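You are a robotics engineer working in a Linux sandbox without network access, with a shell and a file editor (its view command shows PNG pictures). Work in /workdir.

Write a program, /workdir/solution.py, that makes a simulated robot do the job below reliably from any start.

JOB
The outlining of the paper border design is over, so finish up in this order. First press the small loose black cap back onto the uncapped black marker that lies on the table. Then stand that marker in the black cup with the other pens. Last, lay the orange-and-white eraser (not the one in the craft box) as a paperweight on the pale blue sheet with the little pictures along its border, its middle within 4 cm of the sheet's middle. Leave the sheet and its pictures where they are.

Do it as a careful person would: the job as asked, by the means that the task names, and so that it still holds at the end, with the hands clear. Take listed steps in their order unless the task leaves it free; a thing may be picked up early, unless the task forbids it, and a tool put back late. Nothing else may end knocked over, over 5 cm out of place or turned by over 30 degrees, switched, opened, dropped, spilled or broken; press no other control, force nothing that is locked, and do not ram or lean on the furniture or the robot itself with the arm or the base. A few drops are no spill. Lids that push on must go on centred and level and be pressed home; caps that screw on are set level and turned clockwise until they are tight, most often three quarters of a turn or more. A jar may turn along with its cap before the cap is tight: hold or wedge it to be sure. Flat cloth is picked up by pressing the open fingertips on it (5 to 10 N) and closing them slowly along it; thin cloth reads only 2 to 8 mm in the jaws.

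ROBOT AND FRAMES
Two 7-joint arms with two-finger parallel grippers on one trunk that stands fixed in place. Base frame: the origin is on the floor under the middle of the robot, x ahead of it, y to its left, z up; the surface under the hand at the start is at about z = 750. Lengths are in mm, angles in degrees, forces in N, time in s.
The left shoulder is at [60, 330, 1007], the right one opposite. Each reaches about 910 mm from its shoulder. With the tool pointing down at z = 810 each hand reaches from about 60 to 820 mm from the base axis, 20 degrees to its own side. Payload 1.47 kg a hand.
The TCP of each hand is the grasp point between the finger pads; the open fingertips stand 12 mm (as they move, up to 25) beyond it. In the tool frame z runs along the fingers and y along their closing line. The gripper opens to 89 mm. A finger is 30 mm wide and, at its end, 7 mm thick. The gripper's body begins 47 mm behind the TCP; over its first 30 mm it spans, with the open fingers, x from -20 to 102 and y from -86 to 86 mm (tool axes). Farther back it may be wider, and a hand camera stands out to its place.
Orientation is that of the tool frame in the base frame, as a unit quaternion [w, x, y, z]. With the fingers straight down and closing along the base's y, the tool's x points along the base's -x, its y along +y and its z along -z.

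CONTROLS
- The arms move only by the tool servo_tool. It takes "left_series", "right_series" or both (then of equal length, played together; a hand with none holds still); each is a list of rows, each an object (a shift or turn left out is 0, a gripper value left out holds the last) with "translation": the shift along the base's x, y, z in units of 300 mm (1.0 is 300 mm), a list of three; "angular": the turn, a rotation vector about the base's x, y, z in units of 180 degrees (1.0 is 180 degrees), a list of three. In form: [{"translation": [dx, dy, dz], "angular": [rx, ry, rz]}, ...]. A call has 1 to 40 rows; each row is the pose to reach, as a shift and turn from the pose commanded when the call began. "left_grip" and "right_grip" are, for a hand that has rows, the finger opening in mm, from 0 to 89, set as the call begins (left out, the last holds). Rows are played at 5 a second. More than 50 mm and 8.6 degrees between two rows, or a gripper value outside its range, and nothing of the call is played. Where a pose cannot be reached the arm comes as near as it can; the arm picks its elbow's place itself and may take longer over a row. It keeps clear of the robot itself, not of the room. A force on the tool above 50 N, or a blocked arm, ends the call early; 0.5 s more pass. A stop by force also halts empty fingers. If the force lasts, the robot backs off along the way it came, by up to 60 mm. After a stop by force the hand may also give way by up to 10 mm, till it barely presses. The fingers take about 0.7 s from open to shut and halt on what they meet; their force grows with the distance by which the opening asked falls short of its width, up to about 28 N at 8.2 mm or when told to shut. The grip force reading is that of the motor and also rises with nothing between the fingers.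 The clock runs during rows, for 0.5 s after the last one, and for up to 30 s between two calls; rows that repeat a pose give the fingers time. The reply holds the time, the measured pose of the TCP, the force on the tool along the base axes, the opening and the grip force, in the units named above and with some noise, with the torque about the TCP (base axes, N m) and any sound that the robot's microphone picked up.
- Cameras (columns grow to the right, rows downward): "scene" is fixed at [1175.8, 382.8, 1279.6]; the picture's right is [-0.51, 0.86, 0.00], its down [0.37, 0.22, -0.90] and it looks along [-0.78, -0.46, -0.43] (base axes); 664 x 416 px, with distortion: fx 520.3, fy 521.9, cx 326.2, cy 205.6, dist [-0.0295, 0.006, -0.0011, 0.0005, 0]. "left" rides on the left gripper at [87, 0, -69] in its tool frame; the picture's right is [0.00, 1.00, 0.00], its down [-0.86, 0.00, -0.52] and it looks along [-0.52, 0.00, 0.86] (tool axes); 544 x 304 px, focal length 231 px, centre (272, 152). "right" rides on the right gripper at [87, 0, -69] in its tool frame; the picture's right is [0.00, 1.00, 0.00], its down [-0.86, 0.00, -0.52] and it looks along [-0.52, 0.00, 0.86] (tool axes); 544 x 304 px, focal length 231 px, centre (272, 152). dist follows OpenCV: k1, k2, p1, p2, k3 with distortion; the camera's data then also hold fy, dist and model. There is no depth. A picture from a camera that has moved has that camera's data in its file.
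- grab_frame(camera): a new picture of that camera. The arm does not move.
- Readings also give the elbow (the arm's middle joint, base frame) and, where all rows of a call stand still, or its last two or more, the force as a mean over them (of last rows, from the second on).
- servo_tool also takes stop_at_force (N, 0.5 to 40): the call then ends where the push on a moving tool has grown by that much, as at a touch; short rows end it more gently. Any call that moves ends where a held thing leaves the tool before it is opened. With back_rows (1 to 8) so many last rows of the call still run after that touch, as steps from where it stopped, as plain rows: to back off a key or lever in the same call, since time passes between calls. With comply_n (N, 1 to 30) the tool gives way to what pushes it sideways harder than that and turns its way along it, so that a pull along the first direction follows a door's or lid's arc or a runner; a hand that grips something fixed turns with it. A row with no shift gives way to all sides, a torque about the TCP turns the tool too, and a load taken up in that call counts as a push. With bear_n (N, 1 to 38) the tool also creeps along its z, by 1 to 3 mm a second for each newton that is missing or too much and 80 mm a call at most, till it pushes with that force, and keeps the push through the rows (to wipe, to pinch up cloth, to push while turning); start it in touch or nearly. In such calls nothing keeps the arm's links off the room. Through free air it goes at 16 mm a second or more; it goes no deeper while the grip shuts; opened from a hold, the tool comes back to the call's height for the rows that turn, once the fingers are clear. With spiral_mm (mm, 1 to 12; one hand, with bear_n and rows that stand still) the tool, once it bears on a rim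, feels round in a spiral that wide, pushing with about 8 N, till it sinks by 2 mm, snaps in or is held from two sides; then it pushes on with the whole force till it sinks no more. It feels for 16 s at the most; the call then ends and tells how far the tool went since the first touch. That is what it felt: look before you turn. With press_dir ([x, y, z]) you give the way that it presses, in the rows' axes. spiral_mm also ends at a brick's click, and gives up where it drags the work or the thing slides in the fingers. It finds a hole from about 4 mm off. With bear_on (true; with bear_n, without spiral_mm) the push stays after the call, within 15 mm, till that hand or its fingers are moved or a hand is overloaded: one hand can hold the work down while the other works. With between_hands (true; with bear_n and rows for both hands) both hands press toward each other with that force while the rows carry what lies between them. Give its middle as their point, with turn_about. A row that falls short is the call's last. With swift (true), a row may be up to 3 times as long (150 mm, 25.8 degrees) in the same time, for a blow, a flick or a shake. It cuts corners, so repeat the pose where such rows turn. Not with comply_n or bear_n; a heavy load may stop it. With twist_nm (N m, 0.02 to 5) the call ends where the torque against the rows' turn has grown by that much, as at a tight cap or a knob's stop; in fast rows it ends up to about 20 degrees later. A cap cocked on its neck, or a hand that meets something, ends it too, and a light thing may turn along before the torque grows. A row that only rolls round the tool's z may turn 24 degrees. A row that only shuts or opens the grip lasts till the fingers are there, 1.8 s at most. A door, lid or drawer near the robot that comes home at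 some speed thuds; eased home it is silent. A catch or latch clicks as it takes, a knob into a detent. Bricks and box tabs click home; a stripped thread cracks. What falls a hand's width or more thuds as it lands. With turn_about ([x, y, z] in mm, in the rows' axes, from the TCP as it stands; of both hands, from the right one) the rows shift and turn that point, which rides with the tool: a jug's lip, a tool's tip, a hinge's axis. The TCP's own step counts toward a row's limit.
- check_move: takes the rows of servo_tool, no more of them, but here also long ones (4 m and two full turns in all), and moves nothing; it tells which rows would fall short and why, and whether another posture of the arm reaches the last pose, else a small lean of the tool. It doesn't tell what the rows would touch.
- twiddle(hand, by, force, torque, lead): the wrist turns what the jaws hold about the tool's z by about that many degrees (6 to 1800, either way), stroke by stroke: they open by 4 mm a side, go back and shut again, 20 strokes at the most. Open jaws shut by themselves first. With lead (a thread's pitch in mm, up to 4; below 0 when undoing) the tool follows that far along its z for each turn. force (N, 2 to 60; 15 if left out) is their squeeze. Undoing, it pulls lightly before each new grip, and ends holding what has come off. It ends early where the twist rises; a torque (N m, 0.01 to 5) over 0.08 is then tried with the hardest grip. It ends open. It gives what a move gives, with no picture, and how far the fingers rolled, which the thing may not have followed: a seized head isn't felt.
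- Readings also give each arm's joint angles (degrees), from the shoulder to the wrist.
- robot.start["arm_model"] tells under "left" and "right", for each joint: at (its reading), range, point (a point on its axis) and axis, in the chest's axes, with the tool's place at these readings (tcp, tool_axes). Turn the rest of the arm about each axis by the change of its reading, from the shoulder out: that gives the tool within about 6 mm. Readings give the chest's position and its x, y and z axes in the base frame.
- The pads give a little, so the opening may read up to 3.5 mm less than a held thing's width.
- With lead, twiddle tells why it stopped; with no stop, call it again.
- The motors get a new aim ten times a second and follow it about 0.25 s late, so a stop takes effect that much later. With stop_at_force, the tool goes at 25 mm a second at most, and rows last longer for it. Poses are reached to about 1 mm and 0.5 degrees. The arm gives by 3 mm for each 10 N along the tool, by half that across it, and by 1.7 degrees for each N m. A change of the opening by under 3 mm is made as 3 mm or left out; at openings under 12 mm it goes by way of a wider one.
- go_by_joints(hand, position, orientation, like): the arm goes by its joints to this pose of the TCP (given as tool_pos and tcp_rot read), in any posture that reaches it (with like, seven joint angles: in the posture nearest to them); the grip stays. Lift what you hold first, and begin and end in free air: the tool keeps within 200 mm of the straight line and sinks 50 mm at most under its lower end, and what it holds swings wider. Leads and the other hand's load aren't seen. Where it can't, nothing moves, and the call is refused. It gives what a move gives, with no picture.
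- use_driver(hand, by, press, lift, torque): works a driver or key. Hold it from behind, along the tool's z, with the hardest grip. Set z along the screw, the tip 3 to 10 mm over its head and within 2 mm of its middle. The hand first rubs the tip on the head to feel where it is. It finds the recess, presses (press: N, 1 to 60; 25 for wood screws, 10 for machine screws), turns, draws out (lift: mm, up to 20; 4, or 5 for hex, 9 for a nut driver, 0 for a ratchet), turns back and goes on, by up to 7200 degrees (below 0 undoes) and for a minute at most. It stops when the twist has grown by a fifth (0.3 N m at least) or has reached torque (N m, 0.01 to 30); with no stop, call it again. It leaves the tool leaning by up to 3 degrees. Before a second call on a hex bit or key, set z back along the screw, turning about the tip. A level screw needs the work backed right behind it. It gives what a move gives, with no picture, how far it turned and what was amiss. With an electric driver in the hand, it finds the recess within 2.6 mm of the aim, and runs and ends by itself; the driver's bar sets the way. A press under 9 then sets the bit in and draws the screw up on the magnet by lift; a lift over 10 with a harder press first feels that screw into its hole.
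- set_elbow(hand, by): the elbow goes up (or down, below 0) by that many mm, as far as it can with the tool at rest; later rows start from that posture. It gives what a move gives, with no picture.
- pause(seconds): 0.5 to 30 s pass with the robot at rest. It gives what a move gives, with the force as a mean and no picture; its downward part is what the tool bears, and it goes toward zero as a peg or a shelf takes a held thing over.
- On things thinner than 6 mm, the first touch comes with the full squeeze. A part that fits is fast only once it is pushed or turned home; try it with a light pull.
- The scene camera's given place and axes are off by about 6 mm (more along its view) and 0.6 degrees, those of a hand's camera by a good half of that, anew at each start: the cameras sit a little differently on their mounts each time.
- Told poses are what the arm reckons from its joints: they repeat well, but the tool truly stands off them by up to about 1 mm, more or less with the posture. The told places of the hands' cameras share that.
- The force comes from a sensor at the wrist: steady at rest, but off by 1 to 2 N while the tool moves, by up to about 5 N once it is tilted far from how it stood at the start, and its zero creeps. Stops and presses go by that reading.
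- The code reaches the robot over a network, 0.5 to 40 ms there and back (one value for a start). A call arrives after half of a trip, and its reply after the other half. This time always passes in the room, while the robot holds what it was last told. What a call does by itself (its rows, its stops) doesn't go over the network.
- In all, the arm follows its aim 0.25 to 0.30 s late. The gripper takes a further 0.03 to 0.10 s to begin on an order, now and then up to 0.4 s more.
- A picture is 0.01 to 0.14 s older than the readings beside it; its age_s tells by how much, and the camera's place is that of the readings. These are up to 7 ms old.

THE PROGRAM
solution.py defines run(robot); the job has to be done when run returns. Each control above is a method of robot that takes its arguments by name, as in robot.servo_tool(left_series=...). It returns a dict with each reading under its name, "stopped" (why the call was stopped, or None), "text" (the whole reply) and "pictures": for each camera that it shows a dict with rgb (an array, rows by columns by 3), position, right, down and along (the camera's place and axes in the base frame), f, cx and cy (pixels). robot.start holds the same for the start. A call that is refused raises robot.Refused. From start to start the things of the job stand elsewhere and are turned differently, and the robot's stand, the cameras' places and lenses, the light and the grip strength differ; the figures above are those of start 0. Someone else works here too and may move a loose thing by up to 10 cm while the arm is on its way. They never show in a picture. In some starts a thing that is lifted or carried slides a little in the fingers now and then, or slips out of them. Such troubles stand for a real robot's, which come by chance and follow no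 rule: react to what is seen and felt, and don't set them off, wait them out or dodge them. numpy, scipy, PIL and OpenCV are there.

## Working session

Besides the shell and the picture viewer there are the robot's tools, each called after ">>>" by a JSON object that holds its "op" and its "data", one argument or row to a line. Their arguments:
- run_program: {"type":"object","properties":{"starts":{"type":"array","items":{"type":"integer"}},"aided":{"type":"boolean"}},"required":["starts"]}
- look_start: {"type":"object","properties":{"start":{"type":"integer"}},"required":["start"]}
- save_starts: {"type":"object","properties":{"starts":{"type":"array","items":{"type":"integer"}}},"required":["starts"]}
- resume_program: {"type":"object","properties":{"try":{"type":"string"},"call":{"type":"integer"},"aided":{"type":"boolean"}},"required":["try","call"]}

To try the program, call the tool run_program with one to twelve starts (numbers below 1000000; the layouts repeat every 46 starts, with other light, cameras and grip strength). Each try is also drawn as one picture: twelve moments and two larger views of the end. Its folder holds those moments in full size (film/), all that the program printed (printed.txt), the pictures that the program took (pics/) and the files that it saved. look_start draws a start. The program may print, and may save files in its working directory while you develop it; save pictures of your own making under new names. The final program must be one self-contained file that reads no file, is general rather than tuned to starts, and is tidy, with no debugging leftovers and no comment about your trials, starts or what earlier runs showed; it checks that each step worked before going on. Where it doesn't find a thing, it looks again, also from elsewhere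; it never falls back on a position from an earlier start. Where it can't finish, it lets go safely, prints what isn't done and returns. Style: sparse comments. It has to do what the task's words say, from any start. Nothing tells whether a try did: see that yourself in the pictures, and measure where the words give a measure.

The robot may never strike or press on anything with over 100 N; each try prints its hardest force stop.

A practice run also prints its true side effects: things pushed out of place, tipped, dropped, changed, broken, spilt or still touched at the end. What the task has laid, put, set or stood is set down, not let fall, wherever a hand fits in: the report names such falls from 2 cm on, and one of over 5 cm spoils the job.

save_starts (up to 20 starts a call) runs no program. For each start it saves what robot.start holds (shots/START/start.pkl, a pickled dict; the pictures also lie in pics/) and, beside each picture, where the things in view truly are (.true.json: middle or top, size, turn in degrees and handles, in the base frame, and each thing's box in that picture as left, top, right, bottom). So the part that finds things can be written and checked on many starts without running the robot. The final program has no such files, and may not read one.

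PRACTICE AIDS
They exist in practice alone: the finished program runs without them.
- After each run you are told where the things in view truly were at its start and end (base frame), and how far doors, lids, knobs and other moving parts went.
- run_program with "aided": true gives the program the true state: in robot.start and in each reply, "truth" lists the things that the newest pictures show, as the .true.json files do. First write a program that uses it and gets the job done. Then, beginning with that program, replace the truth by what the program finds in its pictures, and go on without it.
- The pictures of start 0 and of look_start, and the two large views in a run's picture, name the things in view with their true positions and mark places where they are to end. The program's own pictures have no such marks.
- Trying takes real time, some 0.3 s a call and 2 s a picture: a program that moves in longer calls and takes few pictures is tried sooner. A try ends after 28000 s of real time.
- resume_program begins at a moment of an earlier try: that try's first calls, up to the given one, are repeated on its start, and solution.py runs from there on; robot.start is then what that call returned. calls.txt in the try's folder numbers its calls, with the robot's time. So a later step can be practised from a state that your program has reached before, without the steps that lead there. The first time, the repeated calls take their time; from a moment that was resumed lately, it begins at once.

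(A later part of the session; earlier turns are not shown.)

View /workdir/runs/050_start32025/film.png

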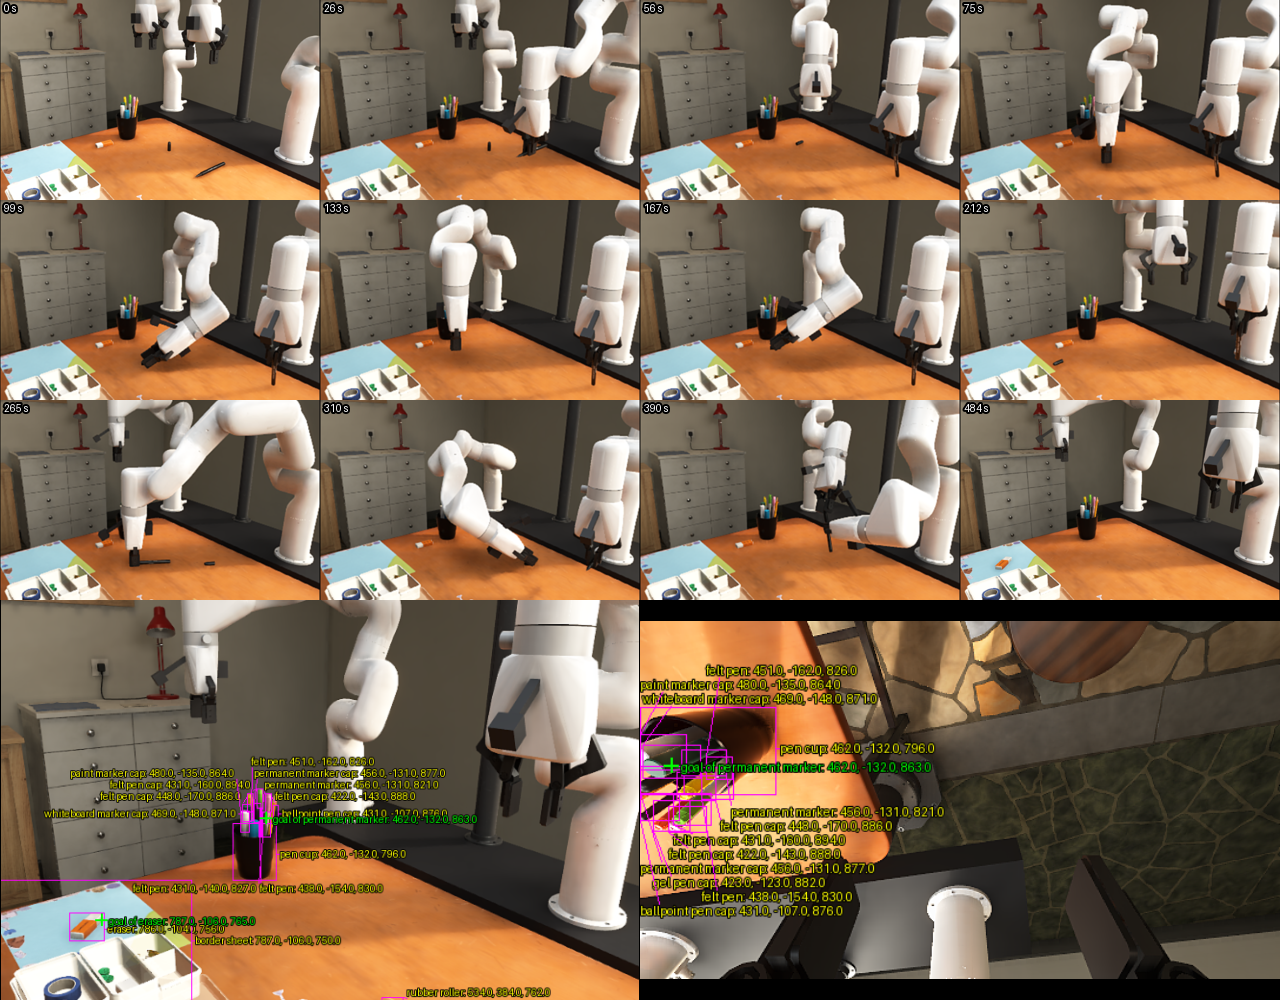

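View /workdir/runs/050_start42030/film.png

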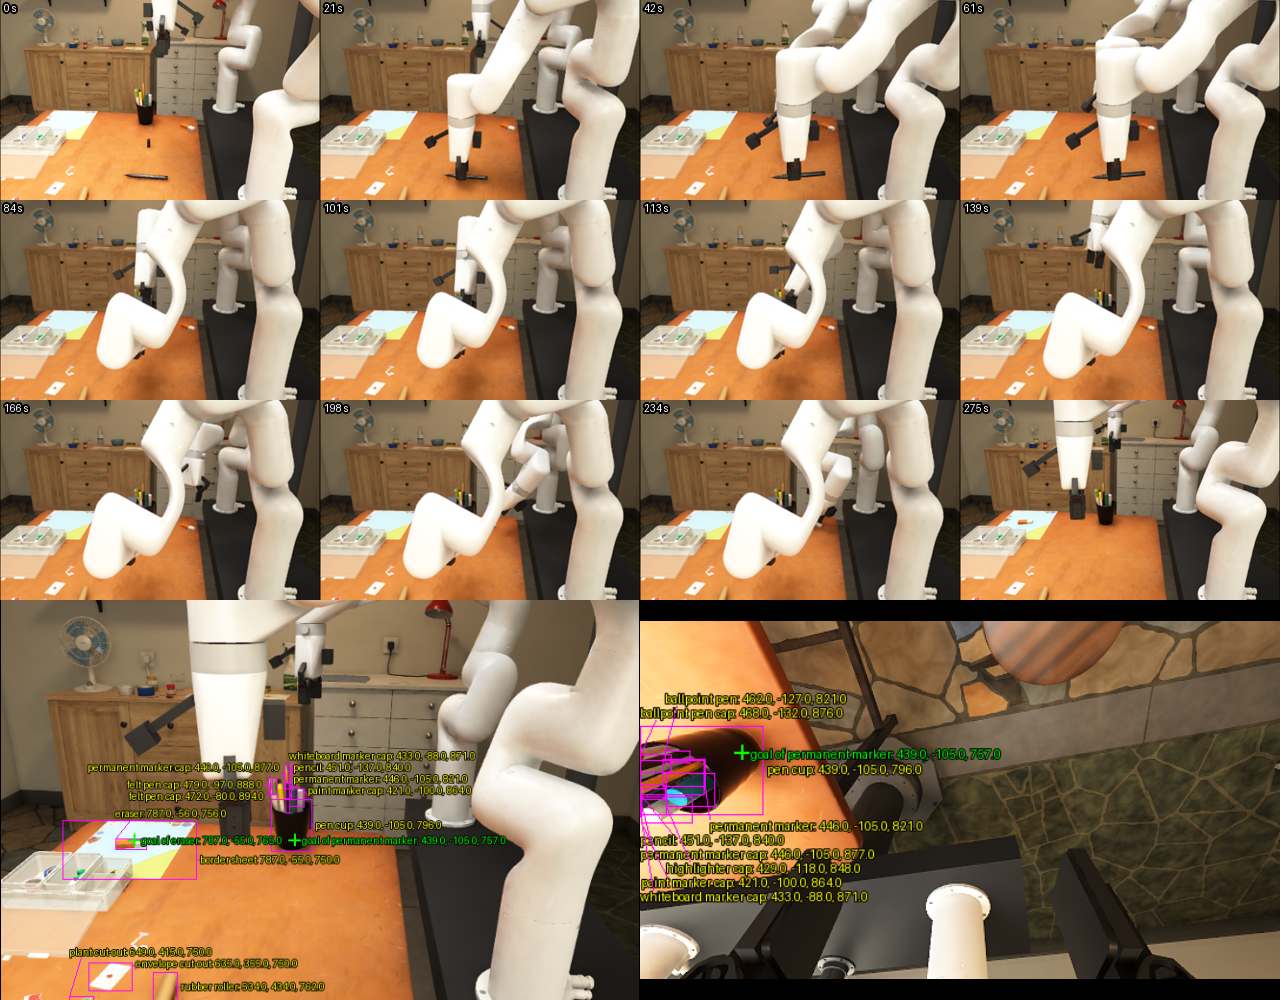

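```bash
cd /workdir && md5sum solution.py && grep -n "open(\|imwrite\|np.load\|pickle\|truth\|\.save(" solution.py; echo ---; grep -n "#" solution.py | head -80; echo ---; for d in runs/049_* runs/050_*; do echo $d; cat $d/printed.txt; done
```

```text
a4905223090941818ac80806f2554dff  solution.py
---
21:LIFT = 65  # above the odds and ends on the table
23:REACHES = 7, 5, 3, 2, 2  # pixels within which edges are sought, round by round
24:STIFFNESS = 1.1  # N per mm when the two hands push against each other
41:# ---------------------------------------------------------------- geometry
109:# ---------------------------------------------------------------- the gripper
157:# ---------------------------------------------------------------- the things
193:    parts: list  # convex bodies in the shape's own frame
194:    height: float  # of its middle when it rests on the table
198:    image: str = 'warmth'  # in which it is searched for
200:    edges: str = 'warmth'  # the image in which its outline is fitted
241:CUP_STEPS = (35, 0, 32), (40, 32, 65), (46, 65, 110), (56, 110, 177)  # radius, from and to what height
255:# ---------------------------------------------------------------- seeing
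334:    seen: float = 0.0  # share of the outline that is in view
335:    match: float = 0.0  # share of that which lies on an edge
336:    weakest: float = 0.0  # the same for the worst of its four sides
377:    if shape.name == 'eraser':  # its sides may be lost in shadow
481:        if shape is ERASER_ON_EDGE:  # it only comes to lie so by tumbling from where it was
511:# ---------------------------------------------------------------- the robot
540:        self.load = None  # what it holds, posed in the tool frame
650:            if norm(turn - last) > 180:  # keep counting past a half turn
710:    ready: bool  # whether the thing is then held as the next step needs it
758:# ---------------------------------------------------------------- the job
766:        self.known = {}  # where things on the table were last seen
768:        self.failures = []  # poses at which something went wrong
775:    # ---- looking
854:    # ---- keeping clear
893:            if reach > WRIST_REACH or bend < 3:  # near zero the wrist could turn over
998:    # ---- picking up and putting down
1091:            last = 2.2 if load.shape.name == 'eraser' else -8  # pressing it on paper could shift the sheet
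1192:    # ---- capping
1194:    HANGING = shift(-8, 0, finger_end(12)) @ spin(65 * Y) @ shift(15 - DOME)  # the marker, held by its cap
1384:    # ---- the cup
1461:    # ---- the eraser
1480:    # ---- all of it
1518:    except Exception as reason:  # whatever it is, the hands still have to let go
---
runs/049_start11012
Done.
runs/049_start27046
Trying again: the fingers did not get round the marker.
Trying again: the marker slipped out of the fingers.
Done.
runs/049_start28002
Done.
runs/049_start29030
Trying again: the fingers did not get round the marker.
Done.
runs/049_start30004
Trying again: the fingers did not get round the marker.
Done.
runs/049_start31014
Done.
runs/050_start32025
Trying again: the cap slipped out of the fingers.
Trying again: the cap had to be moved to a better place first.
Trying again: the cap slipped out of the fingers.
Trying again: the cap had to be moved to a better place first.
Trying again: the cap slipped out of the fingers.
Trying again: the cap had to be moved to a better place first.
Trying again: the cap slipped out of the fingers.
Done.
runs/050_start35013
Trying again: the fingers did not get round the marker.
Trying again: the marker has shifted too far in the fingers.
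Trying again: the marker slipped out of the fingers.
Done.
runs/050_start37041
Trying again: the fingers did not get round the marker.
Done.
runs/050_start40000
Done.
runs/050_start41013
Trying again: the marker slipped out of the fingers.
Done.
runs/050_start42030
Trying again: the cap slipped out of the fingers.
Trying again: the fingers did not get round the eraser.
Trying again: the eraser slipped out of the fingers.
Done.
```

```bash
cd /workdir && ls -ld --time-style=full-iso runs/049_* runs/050_* | awk '{print $7,$9}' ; sed -n 1,175p runs/050_start32025/calls.txt | cut -c1-200
```

```text
23:49:06.354939155 runs/049_start11012
23:49:48.322937271 runs/049_start27046
23:49:14.730938779 runs/049_start28002
23:51:08.134933686 runs/049_start29030
23:48:47.102940020 runs/049_start30004
23:49:39.406937671 runs/049_start31014
00:05:41.178894479 runs/050_start32025
00:00:34.094908270 runs/050_start35013
23:57:16.934917124 runs/050_start37041
23:57:39.862916094 runs/050_start40000
23:58:24.310914098 runs/050_start41013
23:59:07.534912157 runs/050_start42030
1 6.8 s check_move
2 13.0 s servo_tool
3 13.0 s grab_frame
4 13.9 s check_move
5 15.7 s servo_tool
6 15.7 s grab_frame
7 17.0 s servo_tool
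8 20.1 s servo_tool
9 22.3 s servo_tool
10 23.4 s servo_tool
11 23.4 s grab_frame
12 25.0 s servo_tool
13 26.4 s servo_tool
14 27.7 s go_by_joints
15 27.7 s check_move
16 32.9 s servo_tool
17 32.9 s grab_frame
18 33.5 s check_move
19 35.2 s servo_tool
20 35.2 s check_move
21 36.4 s servo_tool
22 36.4 s grab_frame
23 37.5 s servo_tool
24 40.6 s servo_tool
25 42.3 s servo_tool
26 42.4 s grab_frame
27 44.1 s servo_tool
28 45.5 s servo_tool
29 47.6 s go_by_joints
30 47.7 s check_move
31 49.7 s servo_tool
32 49.8 s check_move
33 51.5 s servo_tool
34 51.5 s grab_frame
35 56.2 s check_move
36 58.8 s servo_tool
37 58.8 s grab_frame
38 59.9 s servo_tool
39 63.0 s servo_tool
40 65.2 s servo_tool
41 66.4 s servo_tool
42 66.4 s grab_frame
43 68.1 s servo_tool
44 69.5 s servo_tool
45 69.5 s check_move
46 71.8 s servo_tool
47 74.7 s servo_tool
48 79.3 s servo_tool
49 80.4 s servo_tool
50 81.9 s servo_tool
51 83.1 s servo_tool
52 83.2 s check_move
53 86.5 s servo_tool
54 86.5 s grab_frame
55 87.0 s check_move
56 88.3 s servo_tool
57 88.3 s check_move
58 93.1 s servo_tool
59 93.1 s grab_frame
60 94.2 s servo_tool
61 97.2 s servo_tool
62 99.4 s servo_tool
63 100.6 s servo_tool
64 100.6 s grab_frame
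65 102.3 s servo_tool
66 103.6 s servo_tool
67 103.8 s check_move
68 108.5 s servo_tool
69 108.5 s grab_frame
70 110.6 s check_move
71 113.9 s servo_tool
72 113.9 s grab_frame
73 115.0 s servo_tool
74 118.1 s servo_tool
75 120.5 s servo_tool
76 121.6 s servo_tool
77 121.6 s grab_frame
78 123.3 s servo_tool
79 124.7 s servo_tool
80 124.7 s check_move
81 132.9 s servo_tool
82 135.9 s servo_tool
83 140.5 s servo_tool
84 141.6 s servo_tool
85 143.2 s servo_tool
86 144.3 s servo_tool
87 144.4 s check_move
88 148.9 s servo_tool
89 148.9 s grab_frame
90 149.3 s check_move
91 153.9 s servo_tool
92 153.9 s grab_frame
93 155.0 s servo_tool
94 158.1 s servo_tool
95 160.3 s servo_tool
96 161.4 s servo_tool
97 161.4 s grab_frame
98 163.0 s servo_tool
99 164.3 s servo_tool
100 166.5 s go_by_joints
101 166.6 s check_move
102 171.1 s servo_tool
103 171.1 s check_move
104 179.2 s servo_tool
105 180.4 s servo_tool
106 180.4 s grab_frame
107 180.4 s grab_frame
108 186.4 s servo_tool
109 186.6 s check_move
110 188.4 s servo_tool
111 188.6 s check_move
112 190.5 s servo_tool
113 190.5 s grab_frame
114 190.8 s check_move
115 196.2 s servo_tool
116 196.2 s grab_frame
117 196.5 s check_move
118 200.8 s servo_tool
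119 200.8 s grab_frame
120 201.3 s check_move
121 209.5 s servo_tool
122 209.5 s check_move
123 211.8 s servo_tool
124 211.8 s grab_frame
125 212.1 s check_move
126 215.1 s servo_tool
127 215.1 s grab_frame
128 217.6 s check_move
129 219.4 s servo_tool
130 219.4 s grab_frame
131 220.5 s servo_tool
132 223.6 s servo_tool
133 225.9 s servo_tool
134 227.1 s servo_tool
135 227.1 s grab_frame
136 228.9 s servo_tool
137 230.2 s servo_tool
138 230.2 s check_move
139 233.8 s servo_tool
140 236.8 s servo_tool
141 241.4 s servo_tool
142 242.5 s servo_tool
143 244.1 s servo_tool
144 245.2 s servo_tool
145 245.4 s check_move
146 249.7 s servo_tool
147 249.7 s check_move
148 253.1 s servo_tool
149 256.0 s servo_tool
150 262.3 s servo_tool
151 264.7 s servo_tool
152 265.8 s servo_tool
153 267.4 s servo_tool
154 268.5 s servo_tool
155 269.5 s go_by_joints
156 269.6 s check_move
157 272.7 s servo_tool
158 272.7 s check_move
159 273.7 s servo_tool
160 273.8 s check_move
161 276.9 s servo_tool
162 276.9 s grab_frame
163 277.6 s check_move
164 278.7 s servo_tool
165 278.7 s grab_frame
166 280.3 s servo_tool
167 283.4 s servo_tool
168 285.7 s servo_tool
169 286.8 s servo_tool
170 286.8 s grab_frame
171 288.8 s servo_tool
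172 290.1 s servo_tool
173 290.4 s check_move
174 294.1 s servo_tool
175 295.5 s go_by_joints
```

```bash
cd /workdir && sed -n 995,1260p solution.py
```

```text
        room = 5 * cv2.distanceTransform(self.bare_table.reshape(160, 200).astype(np.uint8), cv2.DIST_L2, 5)
        return View.sample(room, (np.asarray(places)[..., 1::-1] - [-400, 150]) / 5)

    # ---- picking up and putting down

    def choose_grasps(self, hand, thing, extra_cost):
        options = []
        for grasp in grasps(hand, thing):
            poses = [grasp.pose, grasp.hover, shift(z=LIFT) @ grasp.pose]
            cost = grasp.cost + self.strain(hand, poses, grasp.opening, spare=thing.shape.name)
            if cost < np.inf:
                cost += self.distrust(grasp.pose)
                options.append(grasp._replace(cost=cost + extra_cost(hand, thing, grasp)))
        return sorted((grasp for grasp in options if grasp.cost < np.inf), key=lambda grasp: grasp.cost)

    def pick(self, hand, name, extra_cost):
        """Takes a thing from where it was last seen; tells whether there was a way to."""
        thing = self.known[name]
        for _ in range(5):
            for grasp in self.choose_grasps(hand, thing, extra_cost)[:8]:
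                if self.travel(hand, grasp.hover, grasp.opening, [grasp.pose]):
                    break
                self.failures += [grasp.pose] * 3
            else:
                return False
            view = self.look(hand)
            found = [each for each in self.spot(view, name) if norm(each.place - thing.place) < NEARBY
                     and (each.shape is thing.shape or each.shape is not ERASER_ON_EDGE)]
            again = fit_resting(view, thing)
            if again.match > 0.72 and close(again.pose, thing.pose, 8, 8):
                found = [each for each in found if norm(each.place - thing.place) < 15]
                found.append(Thing(thing.shape, again.pose))
            if not found:
                self.failures.append(grasp.pose)
                raise Setback(f'the {name} is not where it was')
            before, thing = thing, found[0]
            self.known[name] = thing
            if thing.shape is before.shape and close(thing.pose, before.pose, 8, 8):
                self.take(hand, thing, grasp._replace(pose=thing.pose @ inv(before.pose) @ grasp.pose))
                return True
        raise Setback(f'the {name} does not stay in one place')

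    def take(self, hand, thing, grasp):
        name = thing.shape.name
        hand.go(grasp.hover)
        blocked = hand.feel(shift(z=8) @ grasp.pose, force=4)
        if not blocked:
            advance = (finger_end(grasp.width) - finger_end(grasp.opening)) * -grasp.pose[2, 2]
            touched = hand.feel(shift(z=0 if thing.shape.upright else -7 - advance) @ grasp.pose, step=1.5)
            blocked = touched and hand.pose[2, 3] > grasp.pose[2, 3] + 2.5
            if not blocked and not thing.shape.upright:
                hand.nudge((advance + (1.2 if name == 'eraser' else 0.5)) * Z)
        if not blocked:
            seen = fit_resting(self.look(hand), thing)
            if seen.match > 0.35 and close(seen.pose, thing.pose, 5, 8):
                hand.set_jaws(0)
                if abs(hand.opening - grasp.width) < 3.5:
                    hand.load = Thing(thing.shape, inv(hand.pose) @ thing.pose)
                    hand.go(shift(z=LIFT) @ hand.pose)
                    return
                hand.set_jaws(grasp.opening)
        self.failures.append(grasp.pose)
        hand.go(shift(z=10) @ hand.pose, grasp.hover)
        raise Setback(f'the fingers did not get round the {name}')

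    def placements(self, hand, load, goals, margin=np.inf):
        """The (cost, hand pose) pairs that would set the load down at the goals, best first."""
        options, best = [], np.inf
        relative = [spin(roll * X) @ inv(load.pose) for roll in (0, 180)]
        opening = 18 + np.ptp(carry(load.pose, np.vstack(load.shape.parts))[:, 1])
        for cost, goal in sorted(goals, key=lambda goal: goal[0]):
            if cost > best + margin:
                break
            pose = min((goal @ each for each in relative), key=lambda pose: pose[2, 2] > 0)
            if norm(pose[:3, 3] - 247 * pose[:3, 2] - hand.shoulder) < WRIST_REACH + 76:
                cost += self.strain(hand, [pose, shift(z=LIFT) @ pose], opening, spare=load.shape.name)
                options.append((cost, pose))
                best = min(best, cost)
        return sorted((option for option in options if option[0] < np.inf), key=lambda option: option[0])

    def put_down(self, hand, goals, load=None):
        """Sets the load down; with `load` given, the table turns it in the jaws until it lies like that."""
        load = load or hand.load
        for _, pose in self.placements(hand, load, goals)[:12]:
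            ends = load.shape.balls()[[0, -1], :3]
            sag = max(carry(pose @ load.pose, ends) - carry(pose @ hand.load.pose, ends), key=lambda end: end[2])
            first, second = (shift(*sag * [a, a, b] + 10 * Z) @ pose for a, b in ((1.4, 1), (0.4, 0.7)))
            if not self.travel(hand, shift(z=LIFT - 10) @ first, then=[pose]):
                continue
            touched = hand.feel(first)
            if sag[2] > 5:
                hand.feel(second, shift(z=3) @ pose, force=15)
            elif touched:
                hand.load = sagging(load, pose, hand.pose[2, 3] - pose[2, 3])
                hand.go(shift(z=LIFT) @ hand.pose)
                continue
            last = 2.2 if load.shape.name == 'eraser' else -8  # pressing it on paper could shift the sheet
            if hand.feel(shift(z=last) @ pose, force=1.5, step=0.6):
                hand.nudge(Z)
            self.known[load.shape.name] = Thing(load.shape, pose @ load.pose)
            hand.set_jaws(min(hand.opening + 18, 89))
            hand.go(shift(z=LIFT) @ hand.pose)
            return
        raise Setback(f'there is no way to set the {load.shape.name} down')

    def free_places(self, shape):
        """Poses for a thing on open parts of the table, with their costs."""
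        spots, posts, places = box(range(320, 561, 40), range(-120, 321, 40), [TABLE]), self.posts(shape.name), []
        room = np.minimum(self.table_room(spots), [self.distance_to(posts, np.append(s, 0)[None]) - 40 for s in spots])
        costs = np.maximum(130 - room, 0) / 20 + norm(spots - [420, 80, TABLE], axis=1) / 150 + 100 * (room < 25)
        for _ in range(5):
            i = costs.argmin()
            places += [(costs[i], shape.resting(*spots[i, :2], yaw)) for yaw in range(0, 360, 30) if costs[i] < 100]
            costs[norm(spots - spots[i], axis=1) < 90] = 100
        return places

    def fetch(self, name, users, goals=None):
        """One of the hands takes a thing as the next step needs it, first moving it to a better place if need be."""
        shape, costs = self.known[name].shape, {}

        def cost_of_placing(hand, thing, grasp, places):
            load = Thing(thing.shape, inv(grasp.pose) @ thing.pose)
            key = hand, id(places), tuple(load.pose.round(1).flat)
            if key not in costs:
                costs[key] = min((cost for cost, _ in self.placements(hand, load, places, 0)), default=np.inf)
            return costs[key]

        def cost_of_use(hand, thing, grasp):
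            return np.inf if not grasp.ready else cost_of_placing(hand, thing, grasp, goals) if goals else 0

        def cost_of_moving(hand, thing, grasp):
            return cost_of_placing(hand, thing, grasp, handy)

        def ranked(hands, thing, extra_cost):
            best = [(self.choose_grasps(hand, thing, extra_cost)[:1], hand) for hand in hands]
            return sorted(((grasp[0].cost, hand) for grasp, hand in best if grasp), key=lambda option: option[0])

        for _, hand in ranked(users, self.known[name], cost_of_use):
            if self.pick(hand, name, cost_of_use):
                return hand
        handy = [(cost + use, pose) for cost, pose in self.free_places(shape)
                 for use, _ in ranked(users, Thing(shape, pose), cost_of_use)[:1]]
        movers = [hand for _, hand in ranked(self.link.hands, self.known[name], cost_of_moving)]
        for hand in sorted(movers, key=lambda hand: hand.load is not None):
            self.let_go(hand)
            if self.pick(hand, name, cost_of_moving):
                self.put_down(hand, handy)
                raise Setback(f'the {name} had to be moved to a better place first')
        self.sweep(self.known[name])
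        raise Setback(f'the {name} had to be pushed into the open first')

    def sweeps(self, thing, length=100):
        """Strokes of the shut fingertips that push a thing past the cup, as (cost, hand, first pose, last pose)."""
        body = carry(thing.pose, np.vstack(thing.shape.parts)) - thing.place
        from_cup = thing.place - self.known['cup'].place
        for course in bearing(from_cup) + np.array([90, -90, 60, -60]):
            ahead, across = spin(course * Z)[:3, :2].T
            outward = across * np.sign(across @ from_cup)
            crowding = 8 * ramp(self.table_room(thing.place + length * ahead), 90, 0)
            for lean, toward, turn in product((20, 30, 40), range(0, 360, 30), (0, 180, 90, -90)):
                pose = spin(lean * spin((course + toward) * Z)[:3, 1]) @ tool(course + turn)
                tips = carry(pose, np.vstack(fingers(0)))
                heights = tips[:, 2] - tips[:, 2].min()
                toe = np.append(tips[heights < 6, :2].mean(0), tips[:, 2].min())
                run_up = ((tips[heights < 12] - toe) @ ahead).max() - (body @ ahead).min() + 10
                for hand, out in product(self.link.hands, (0, 6, 12)):
                    start = [*thing.place[:2], TABLE] - toe + out * outward - run_up * ahead
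                    first, last = (shift(*start + gone * ahead) @ pose for gone in (0, length))
                    poses = [*np.linspace(first, last, 8), shift(z=LIFT) @ first, shift(z=LIFT) @ last]
                    cost = self.strain(hand, poses, 0, spare=thing.shape.name)
                    if cost < np.inf:
                        cost += crowding + out / 2 + lean / 20 + 2 * (turn % 180 == 0) + 3 * bool(hand.load)
                        yield cost + self.distrust(first), hand, first, last

    def sweep(self, thing):
        for _, hand, first, last in sorted(self.sweeps(thing), key=lambda option: option[0])[:8]:
            self.failures.append(first)
            self.let_go(hand)
            if self.travel(hand, shift(z=LIFT) @ first, 0, [first, last]):
                if not hand.feel(shift(z=8) @ first, force=4):
                    hand.feel(shift(z=-7) @ first, step=1.5)
                    hand.nudge(2.5 * Z)
                    hand.feel(shift(z=hand.pose[2, 3] - last[2, 3]) @ last, force=5)
                hand.go(shift(z=LIFT) @ hand.pose)
                return
        raise Setback(f'there is no way to get at the {thing.shape.name}')

    def let_go(self, hand):
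        """Sets down on the table whatever the hand holds."""
        if not hand.load:
            return
        load, pads = hand.load, (finger_end(11) - 5) * Z
        if load.shape.name == 'marker':
            pinch = carry(inv(load.pose), pads)[0]
            load = Thing(load.shape, shift(*pads) @ tool(180 * (load.pose[0, 0] < 0)) @ shift(-pinch))
        self.put_down(hand, self.free_places(load.shape), load)

    # ---- capping

    HANGING = shift(-8, 0, finger_end(12)) @ spin(65 * Y) @ shift(15 - DOME)  # the marker, held by its cap

    @staticmethod
    def facing(marker, x):
        """The right hand's pose on the marker's axis, pointing at it, with its fingertips at x."""
        return marker @ shift(x) @ spin(90 * X) @ spin(-90 * Y) @ shift(z=-finger_end(0))

    def cap_ahead(self, marker, gap):
        """The right hand's pose that brings the cap's mouth this far before the marker's tip."""
        return marker @ shift(TIP + gap - MOUTH) @ spin(90 * X) @ inv(self.right.load.pose)

    def capping_strain(self, marker):
        """How awkward it is for the two arms to work on the marker in this pose."""
        left, right = self.left, self.right
        holding, regrasp = marker @ inv(left.load.pose), marker @ spin(90 * X) @ inv(self.HANGING)
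        poses = [self.facing(marker, TIP + 35), self.facing(marker, DOME - 10), regrasp, shift(z=60) @ regrasp]
        if right.load:
            poses += [self.cap_ahead(marker, gap) for gap in (-27, 30)]
        if min(gap_between(left.balls(holding, 11), right.balls(pose, 34)) for pose in poses[:3] + poses[4:]) < 0:
            return np.inf
        return self.strain(left, [holding], 35, left.load) + self.strain(right, poses, 35)

    def meeting_places(self):
        """Poses for the marker, tip up and to the right, at which both hands have room and a plain background."""
        left, right, options = self.left, self.right, []
        for x, y, z, heading, tilt in product((330, 400), range(0, 241, 60), (920, 970, 1020), (-115, -95), (60, 72)):
            marker = shift(x, y, z) @ tool(heading, tilt) @ shift(-TIP)
            holding, watching = marker @ inv(left.load.pose), self.facing(marker, TIP + 35)
            cost = self.capping_strain(marker)
            if cost == np.inf:
                continue
            for hand, pose, stations in ((left, holding, (45, 80)), (right, watching, (-60, 60))):
                eye = carry(pose, hand.mount[:3, 3])
                for point in carry(marker, box(stations, [0], [0])):
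                    behind = eye + (point - eye) * (TABLE - eye[2]) / min(point[2] - eye[2], -1)
                    cost += 2 * ramp(self.table_room(behind), 45, 10) + 2 * self.hidden(point, behind)
            cost += norm([x - 360, y - 60, 2 * (z - 890)]) / 150 + abs(heading + 95) / 30 + self.distrust(marker, 90)
            options.append((cost, marker))
        return [marker for _, marker in sorted(options, key=lambda option: option[0])]

    def meet(self):
        left, right = self.left, self.right
        for hand in self.link.hands:
            if hand.load:
                hand.load = Thing(hand.load.shape, squared(hand.load.pose))
        for marker in self.meeting_places()[:6]:
            watching = self.facing(marker, TIP + 35)
            if (self.travel(right, watching @ shift(z=-50), None if right.load else 34)
                    and self.travel(left, marker @ inv(left.load.pose), alone=False)):
                return
        raise Setback('the hands find no place to meet')

    def measure_marker(self):
        """Both cameras find out how the left hand holds the marker, and whether it is capped."""
        left, right = self.left, self.right
        right.go(self.facing(left.held.pose, TIP + 35))
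        views = [self.look(left), self.look(right)]
        if right.load:
            for view in views:
                view.open = view.without([CAP_BODY], right.held.pose, 6)
        pinch = inv(left.load.pose)[0, 3]
        pose = fit_held(views, left.held, pinch)
        if pose is None:
            self.failures.append(left.held.pose)
        drooping = left.load.pose @ shift(pinch) @ spin(60 * Y) @ shift(-pinch - 15)
        left.load = Thing(left.load.shape, drooping if pose is None else inv(left.pose) @ pose)
        if not -24 < left.load.pose[0, 3] < 0 or self.capping_strain(left.held.pose) == np.inf:
```

>>> {"op": "run_program", "data": {
  "starts": [43001,44017,45038,46044]
}}

```text
start 43001: the program ran to its end; ended at 174 s after 125 calls; force stops 0; side effects: none; picture: runs/051_start43001/film.png
truly, at the start (base frame, mm): permanent marker middle [387.0, 280.0, 756.0], turned 90.0 degrees; pen cup middle [573.0, 99.0, 796.0], turned -86.0 degrees; eraser middle [507.0, -19.0, 756.0], turned -149.0 degrees; border sheet middle [787.0, -56.0, 750.0], its own corners [[904.0, -188.0, 750.0], [886.0, 91.0, 750.0], [670.0, 76.0, 750.0], [688.0, -202.0, 750.0]], 100% lying open; paint marker cap middle [558.0, 109.0, 864.0], turned -52.0 degrees; whiteboard marker cap middle [573.0, 117.0, 871.0], turned -148.0 degrees; felt pen cap middle [601.0, 128.0, 886.0], turned 143.0 degrees; felt pen cap middle [613.0, 111.0, 894.0], turned 92.0 degrees; highlighter cap middle [559.0, 90.0, 848.0], turned 63.0 degrees; felt pen cap middle [614.0, 93.0, 888.0], turned 43.0 degrees; gel pen cap middle [605.0, 74.0, 882.0], turned -4.0 degrees; ballpoint pen cap middle [591.0, 64.0, 876.0], turned -49.0 degrees; permanent marker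 cap middle [400.0, 100.0, 767.0], turned 90.0 degrees; paint marker middle [558.0, 109.0, 815.0], turned -52.0 degrees; whiteboard marker middle [573.0, 117.0, 818.0], turned -148.0 degrees; pencil middle [574.0, 65.0, 840.0], turned -97.0 degrees
truly, at the end (base frame, mm): permanent marker middle [580.0, 96.0, 821.0], turned 38.0 degrees; pen cup middle [573.0, 99.0, 796.0], turned -86.0 degrees; eraser middle [788.0, -57.0, 756.0], turned -165.0 degrees; border sheet middle [787.0, -56.0, 750.0], its own corners [[904.0, -188.0, 750.0], [886.0, 91.0, 750.0], [670.0, 76.0, 750.0], [688.0, -202.0, 750.0]], 100% lying open; rubber roller middle [534.0, 434.0, 762.0], turned 98.0 degrees; roller drum middle [525.0, 500.0, 766.0], turned to 0.6 degrees (shut 0.0, open 360.0); felt pen cap middle [602.0, 127.0, 886.0], turned 143.0 degrees; whiteboard marker cap middle [573.0, 117.0, 871.0], turned -148.0 degrees; paint marker cap middle [558.0, 109.0, 864.0], turned -52.0 degrees; felt pen cap middle [613.0, 111.0, 894.0], turned 92.0 degrees; permanent marker cap middle [580.0, 96.0, 877.0], turned 74.0 degrees; highlighter cap middle [559.0, 90.0, 848.0], turned 63.0 degrees; felt pen cap middle [614.0, 93.0, 888.0], turned 43.0 degrees; whiteboard marker middle [573.0, 117.0, 818.0], turned -148.0 degrees; paper burnisher middle [615.0, 600.0, 753.0], turned 102.0 degrees; felt pen middle [595.0, 122.0, 826.0], turned 143.0 degrees
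truly, parts that move: roller drum turns from 0 (shut) to 360 (open) degrees: 0.6 at the start, 0.6 to 0.6 on the way, 0.6 at the end; box latch turns from 0 (shut) to 128 (open) degrees: 128 at the start, 128 to 128 on the way, 128 at the end; binder clip jaw turns from 0 (shut) to 35 (open) degrees: -0 at the start, -0 to -0 on the way, -0 at the end; binder clip jaw turns from 0 (shut) to 35 (open) degrees: -0 at the start, -0 to -0 on the way, -0 at the end; binder clip jaw turns from 0 (shut) to 35 (open) degrees: -0 at the start, -0 to -0 on the way, -0 at the end
Done.

start 44017: the program ran to its end; ended at 218 s after 146 calls; force stops 0; side effects: none; picture: runs/051_start44017/film.png
truly, at the start (base frame, mm): permanent marker middle [387.0, 180.0, 756.0], turned 90.0 degrees; pen cup middle [555.0, 10.0, 796.0], turned 100.0 degrees; eraser middle [459.0, 64.0, 756.0], turned 135.0 degrees; border sheet middle [787.0, -156.0, 750.0], its own corners [[904.0, -288.0, 750.0], [886.0, -9.0, 750.0], [670.0, -24.0, 750.0], [688.0, -302.0, 750.0]], 100% lying open; felt pen cap middle [517.0, -7.0, 894.0], turned -81.0 degrees; felt pen cap middle [530.0, -21.0, 886.0], turned -31.0 degrees; felt pen cap middle [514.0, 12.0, 888.0], turned -131.0 degrees; gel pen cap middle [521.0, 31.0, 882.0], turned -178.0 degrees; whiteboard marker cap middle [557.0, -8.0, 871.0], turned 38.0 degrees; ballpoint pen cap middle [533.0, 43.0, 876.0], turned 137.0 degrees; paint marker cap middle [571.0, 1.0, 864.0], turned 134.0 degrees; felt pen middle [525.0, -3.0, 830.0], turned -81.0 degrees; felt pen middle [536.0, -15.0, 826.0], turned -31.0 degrees; felt pen middle [523.0, 12.0, 827.0], turned -131.0 degrees; permanent marker cap middle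 [400.0, 0.0, 767.0], turned 90.0 degrees; highlighter cap middle [568.0, 20.0, 848.0], turned -111.0 degrees
truly, at the end (base frame, mm): permanent marker middle [550.0, 11.0, 821.0], turned 33.0 degrees; pen cup middle [555.0, 10.0, 796.0], turned 100.0 degrees; eraser middle [788.0, -157.0, 756.0], turned -120.0 degrees; border sheet middle [787.0, -156.0, 750.0], its own corners [[904.0, -288.0, 750.0], [886.0, -9.0, 750.0], [670.0, -24.0, 750.0], [688.0, -302.0, 750.0]], 100% lying open; rubber roller middle [534.0, 334.0, 762.0], turned 98.0 degrees; plant cut-out middle [649.0, 315.0, 750.0], its own corners [[670.0, 316.0, 750.0], [666.0, 327.0, 750.0], [633.0, 323.0, 751.0], [641.0, 298.0, 750.0]], 100% lying open; envelope cut-out middle [635.0, 254.0, 750.0], its own corners [[648.0, 227.0, 750.0], [655.0, 278.0, 751.0], [622.0, 283.0, 751.0], [615.0, 231.0, 750.0]], 100% lying open; ballpoint pen cap middle [533.0, 43.0, 876.0], turned 137.0 degrees; shoe cut-out middle [715.0, 321.0, 750.0], its own corners [[730.0, 308.0, 750.0], [713.0, 345.0, 751.0], [703.0, 311.0, 750.0], [711.0, 299.0, 750.0]], 100% lying open; gel pen cap middle [521.0, 31.0, 882.0], turned -178.0 degrees; lamp cut-out middle [626.0, 174.0, 750.0], its own corners [[636.0, 147.0, 750.0], [639.0, 179.0, 750.0], [608.0, 186.0, 750.0], [621.0, 150.0, 750.0]], 100% lying open; felt pen cap middle [529.0, -21.0, 886.0], turned -31.0 degrees; backpack cut-out middle [722.0, -287.0, 751.0], its own corners [[753.0, -298.0, 750.0], [734.0, -271.0, 751.0], [699.0, -275.0, 751.0], [694.0, -302.0, 751.0]], 100% lying open; felt pen cap middle [514.0, 12.0, 888.0], turned -131.0 degrees; pencil middle [551.0, 44.0, 840.0], turned 89.0 degrees; felt pen cap middle [517.0, -7.0, 894.0], turned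 -81.0 degrees
truly, parts that move: roller drum turns from 0 (shut) to 360 (open) degrees: 0.6 at the start, 0.6 to 0.6 on the way, 0.6 at the end; box latch turns from 0 (shut) to 128 (open) degrees: 128 at the start, 128 to 128 on the way, 128 at the end; binder clip jaw turns from 0 (shut) to 35 (open) degrees: -0 at the start, -0 to -0 on the way, -0 at the end; binder clip jaw turns from 0 (shut) to 35 (open) degrees: -0 at the start, -0 to -0 on the way, -0 at the end; binder clip jaw turns from 0 (shut) to 35 (open) degrees: -0 at the start, -0 to -0 on the way, -0 at the end
Done.

start 45038: the program ran to its end; ended at 414 s after 280 calls; force stops 0; side effects: none; picture: runs/051_start45038/film.png
truly, at the start (base frame, mm): permanent marker middle [387.0, 280.0, 756.0], turned 90.0 degrees; pen cup middle [655.0, -78.0, 796.0], turned 0.0 degrees; eraser middle [256.0, -154.0, 756.0], turned 123.0 degrees; border sheet middle [787.0, -55.0, 750.0], its own corners [[904.0, -187.0, 750.0], [885.0, 91.0, 750.0], [670.0, 77.0, 750.0], [689.0, -202.0, 750.0]], 100% lying open; permanent marker cap middle [400.0, 100.0, 767.0], turned 90.0 degrees; felt pen cap middle [629.0, -46.0, 886.0], turned -130.0 degrees; felt pen cap middle [638.0, -41.0, 894.0], turned 179.0 degrees; whiteboard marker cap middle [637.0, -76.0, 871.0], turned -61.0 degrees; felt pen cap middle [648.0, -38.0, 888.0], turned 129.0 degrees; paint marker cap middle [644.0, -92.0, 864.0], turned 35.0 degrees; gel pen cap middle [658.0, -36.0, 881.0], turned 80.0 degrees; ballpoint pen cap middle [668.0, -39.0, 874.0], turned 36.0 degrees; highlighter cap middle [663.0, -92.0, 848.0], turned 150.0 degrees; felt pen middle [634.0, -54.0, 826.0], turned -130.0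 degrees; whiteboard marker middle [637.0, -76.0, 819.0], turned -61.0 degrees; paint marker middle [644.0, -92.0, 815.0], turned 35.0 degrees
truly, at the end (base frame, mm): permanent marker middle [658.0, -72.0, 821.0], turned -19.0 degrees; pen cup middle [655.0, -78.0, 796.0], turned 0.0 degrees; eraser middle [795.0, -55.0, 756.0], turned 75.0 degrees; border sheet middle [787.0, -55.0, 750.0], its own corners [[904.0, -187.0, 750.0], [886.0, 91.0, 750.0], [670.0, 77.0, 750.0], [689.0, -202.0, 750.0]], 100% lying open; rubber roller middle [534.0, 434.0, 762.0], turned 98.0 degrees; roller drum middle [525.0, 500.0, 766.0], turned to 0.6 degrees (shut 0.0, open 360.0); envelope cut-out middle [635.0, 355.0, 750.0], its own corners [[648.0, 327.0, 750.0], [655.0, 379.0, 751.0], [622.0, 384.0, 751.0], [615.0, 331.0, 750.0]], 100% lying open; camera cut-out middle [634.0, 465.0, 750.0], its own corners [[642.0, 444.0, 750.0], [651.0, 481.0, 751.0], [629.0, 486.0, 751.0], [620.0, 449.0, 750.0]], 100% lying open; plant cut-out middle [649.0, 415.0, 750.0], its own corners [[670.0, 416.0, 750.0], [666.0, 427.0, 750.0], [633.0, 424.0, 751.0], [641.0, 398.0, 750.0]], 100% lying open; lamp cut-out middle [626.0, 275.0, 750.0], its own corners [[635.0, 248.0, 750.0], [638.0, 279.0, 750.0], [608.0, 286.0, 750.0], [621.0, 250.0, 750.0]], 100% lying open; paper burnisher middle [615.0, 600.0, 753.0], turned 102.0 degrees; lined note slip middle [525.0, 655.0, 750.0], its own corners [[557.0, 589.0, 750.0], [568.0, 715.0, 750.0], [492.0, 722.0, 750.0], [481.0, 595.0, 750.0]], 100% lying open; clock cut-out middle [701.0, 477.0, 750.0], its own corners [[711.0, 460.0, 750.0], [719.0, 482.0, 751.0], [691.0, 493.0, 751.0], [684.0, 468.0, 750.0]], 100% lying open; shoe cut-out middle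 [715.0, 421.0, 750.0], its own corners [[730.0, 409.0, 750.0], [713.0, 445.0, 751.0], [703.0, 412.0, 750.0], [711.0, 399.0, 750.0]], 100% lying open; paint marker cap middle [644.0, -92.0, 864.0], turned 35.0 degrees; whiteboard marker cap middle [637.0, -76.0, 871.0], turned -61.0 degrees
truly, parts that move: roller drum turns from 0 (shut) to 360 (open) degrees: 0.6 at the start, 0.6 to 0.6 on the way, 0.6 at the end; box latch turns from 0 (shut) to 128 (open) degrees: 128 at the start, 128 to 128 on the way, 128 at the end
Trying again: the cap slipped out of the fingers.
Trying again: the cap slipped out of the fingers.
Trying again: the cap had to be moved to a better place first.
Trying again: the cap slipped out of the fingers.
Trying again: the cap had to be moved to a better place first.
Trying again: the marker slipped out of the fingers.
Done.

start 46044: the program ran to its end; ended at 207 s after 155 calls; force stops 0; side effects: none; picture: runs/051_start46044/film.png
truly, at the start (base frame, mm): permanent marker middle [437.0, 230.0, 756.0], turned 90.0 degrees; pen cup middle [593.0, 202.0, 796.0], turned 3.0 degrees; eraser middle [477.0, 115.0, 756.0], turned 35.0 degrees; border sheet middle [837.0, -105.0, 750.0], its own corners [[954.0, -237.0, 750.0], [935.0, 41.0, 750.0], [720.0, 27.0, 750.0], [739.0, -252.0, 750.0]], 100% lying open; felt pen cap middle [565.0, 231.0, 886.0], turned -128.0 degrees; felt pen cap middle [581.0, 242.0, 894.0], turned -178.0 degrees; felt pen cap middle [599.0, 243.0, 888.0], turned 132.0 degrees; whiteboard marker cap middle [575.0, 203.0, 871.0], turned -59.0 degrees; paint marker cap middle [583.0, 187.0, 864.0], turned 37.0 degrees; gel pen cap middle [618.0, 234.0, 882.0], turned 85.0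 degrees; ballpoint pen cap middle [629.0, 220.0, 876.0], turned 40.0 degrees; felt pen middle [570.0, 224.0, 826.0], turned -128.0 degrees; felt pen middle [583.0, 233.0, 830.0], turned -178.0 degrees; highlighter cap middle [602.0, 188.0, 848.0], turned 152.0 degrees; whiteboard marker middle [575.0, 203.0, 818.0], turned -59.0 degrees; felt pen middle [598.0, 234.0, 827.0], turned 132.0 degrees
truly, at the end (base frame, mm): permanent marker middle [595.0, 208.0, 821.0], turned 43.0 degrees; pen cup middle [593.0, 202.0, 796.0], turned 3.0 degrees; eraser middle [837.0, -105.0, 756.0], turned 15.0 degrees; border sheet middle [837.0, -105.0, 750.0], its own corners [[954.0, -237.0, 750.0], [935.0, 41.0, 750.0], [720.0, 27.0, 750.0], [739.0, -252.0, 750.0]], 100% lying open; felt pen cap middle [581.0, 242.0, 894.0], turned -178.0 degrees; felt pen cap middle [565.0, 231.0, 886.0], turned -127.0 degrees; felt pen cap middle [599.0, 243.0, 888.0], turned 132.0 degrees; gel pen cap middle [618.0, 234.0, 882.0], turned 85.0 degrees; whiteboard marker cap middle [575.0, 203.0, 871.0], turned -59.0 degrees; permanent marker cap middle [595.0, 208.0, 877.0], turned 68.0 degrees; roller drum middle [575.0, 450.0, 766.0], turned to 0.6 degrees (shut 0.0, open 360.0); paint marker cap middle [583.0, 187.0, 864.0], turned 37.0 degrees; rubber roller middle [584.0, 384.0, 762.0], turned 98.0 degrees; felt pen middle [598.0, 234.0, 827.0], turned 132.0 degrees; highlighter cap middle [602.0, 188.0, 848.0], turned 152.0 degrees; gel pen middle [613.0, 227.0, 824.0], turned 85.0 degrees
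truly, parts that move: roller drum turns from 0 (shut) to 360 (open) degrees: 0.6 at the start, 0.6 to 0.6 on the way, 0.6 at the end; box latch turns from 0 (shut) to 128 (open) degrees: 128 at the start, 128 to 128 on the way, 128 at the end; binder clip jaw turns from 0 (shut) to 35 (open) degrees: -0 at the start, -0 to -0 on the way, -0 at the end; binder clip jaw turns from 0 (shut) to 35 (open) degrees: -0 at the start, -0 to -0 on the way, -0 at the end; binder clip jaw turns from 0 (shut) to 35 (open) degrees: -0 at the start, -0 to -0 on the way, -0 at the end
Done.
```

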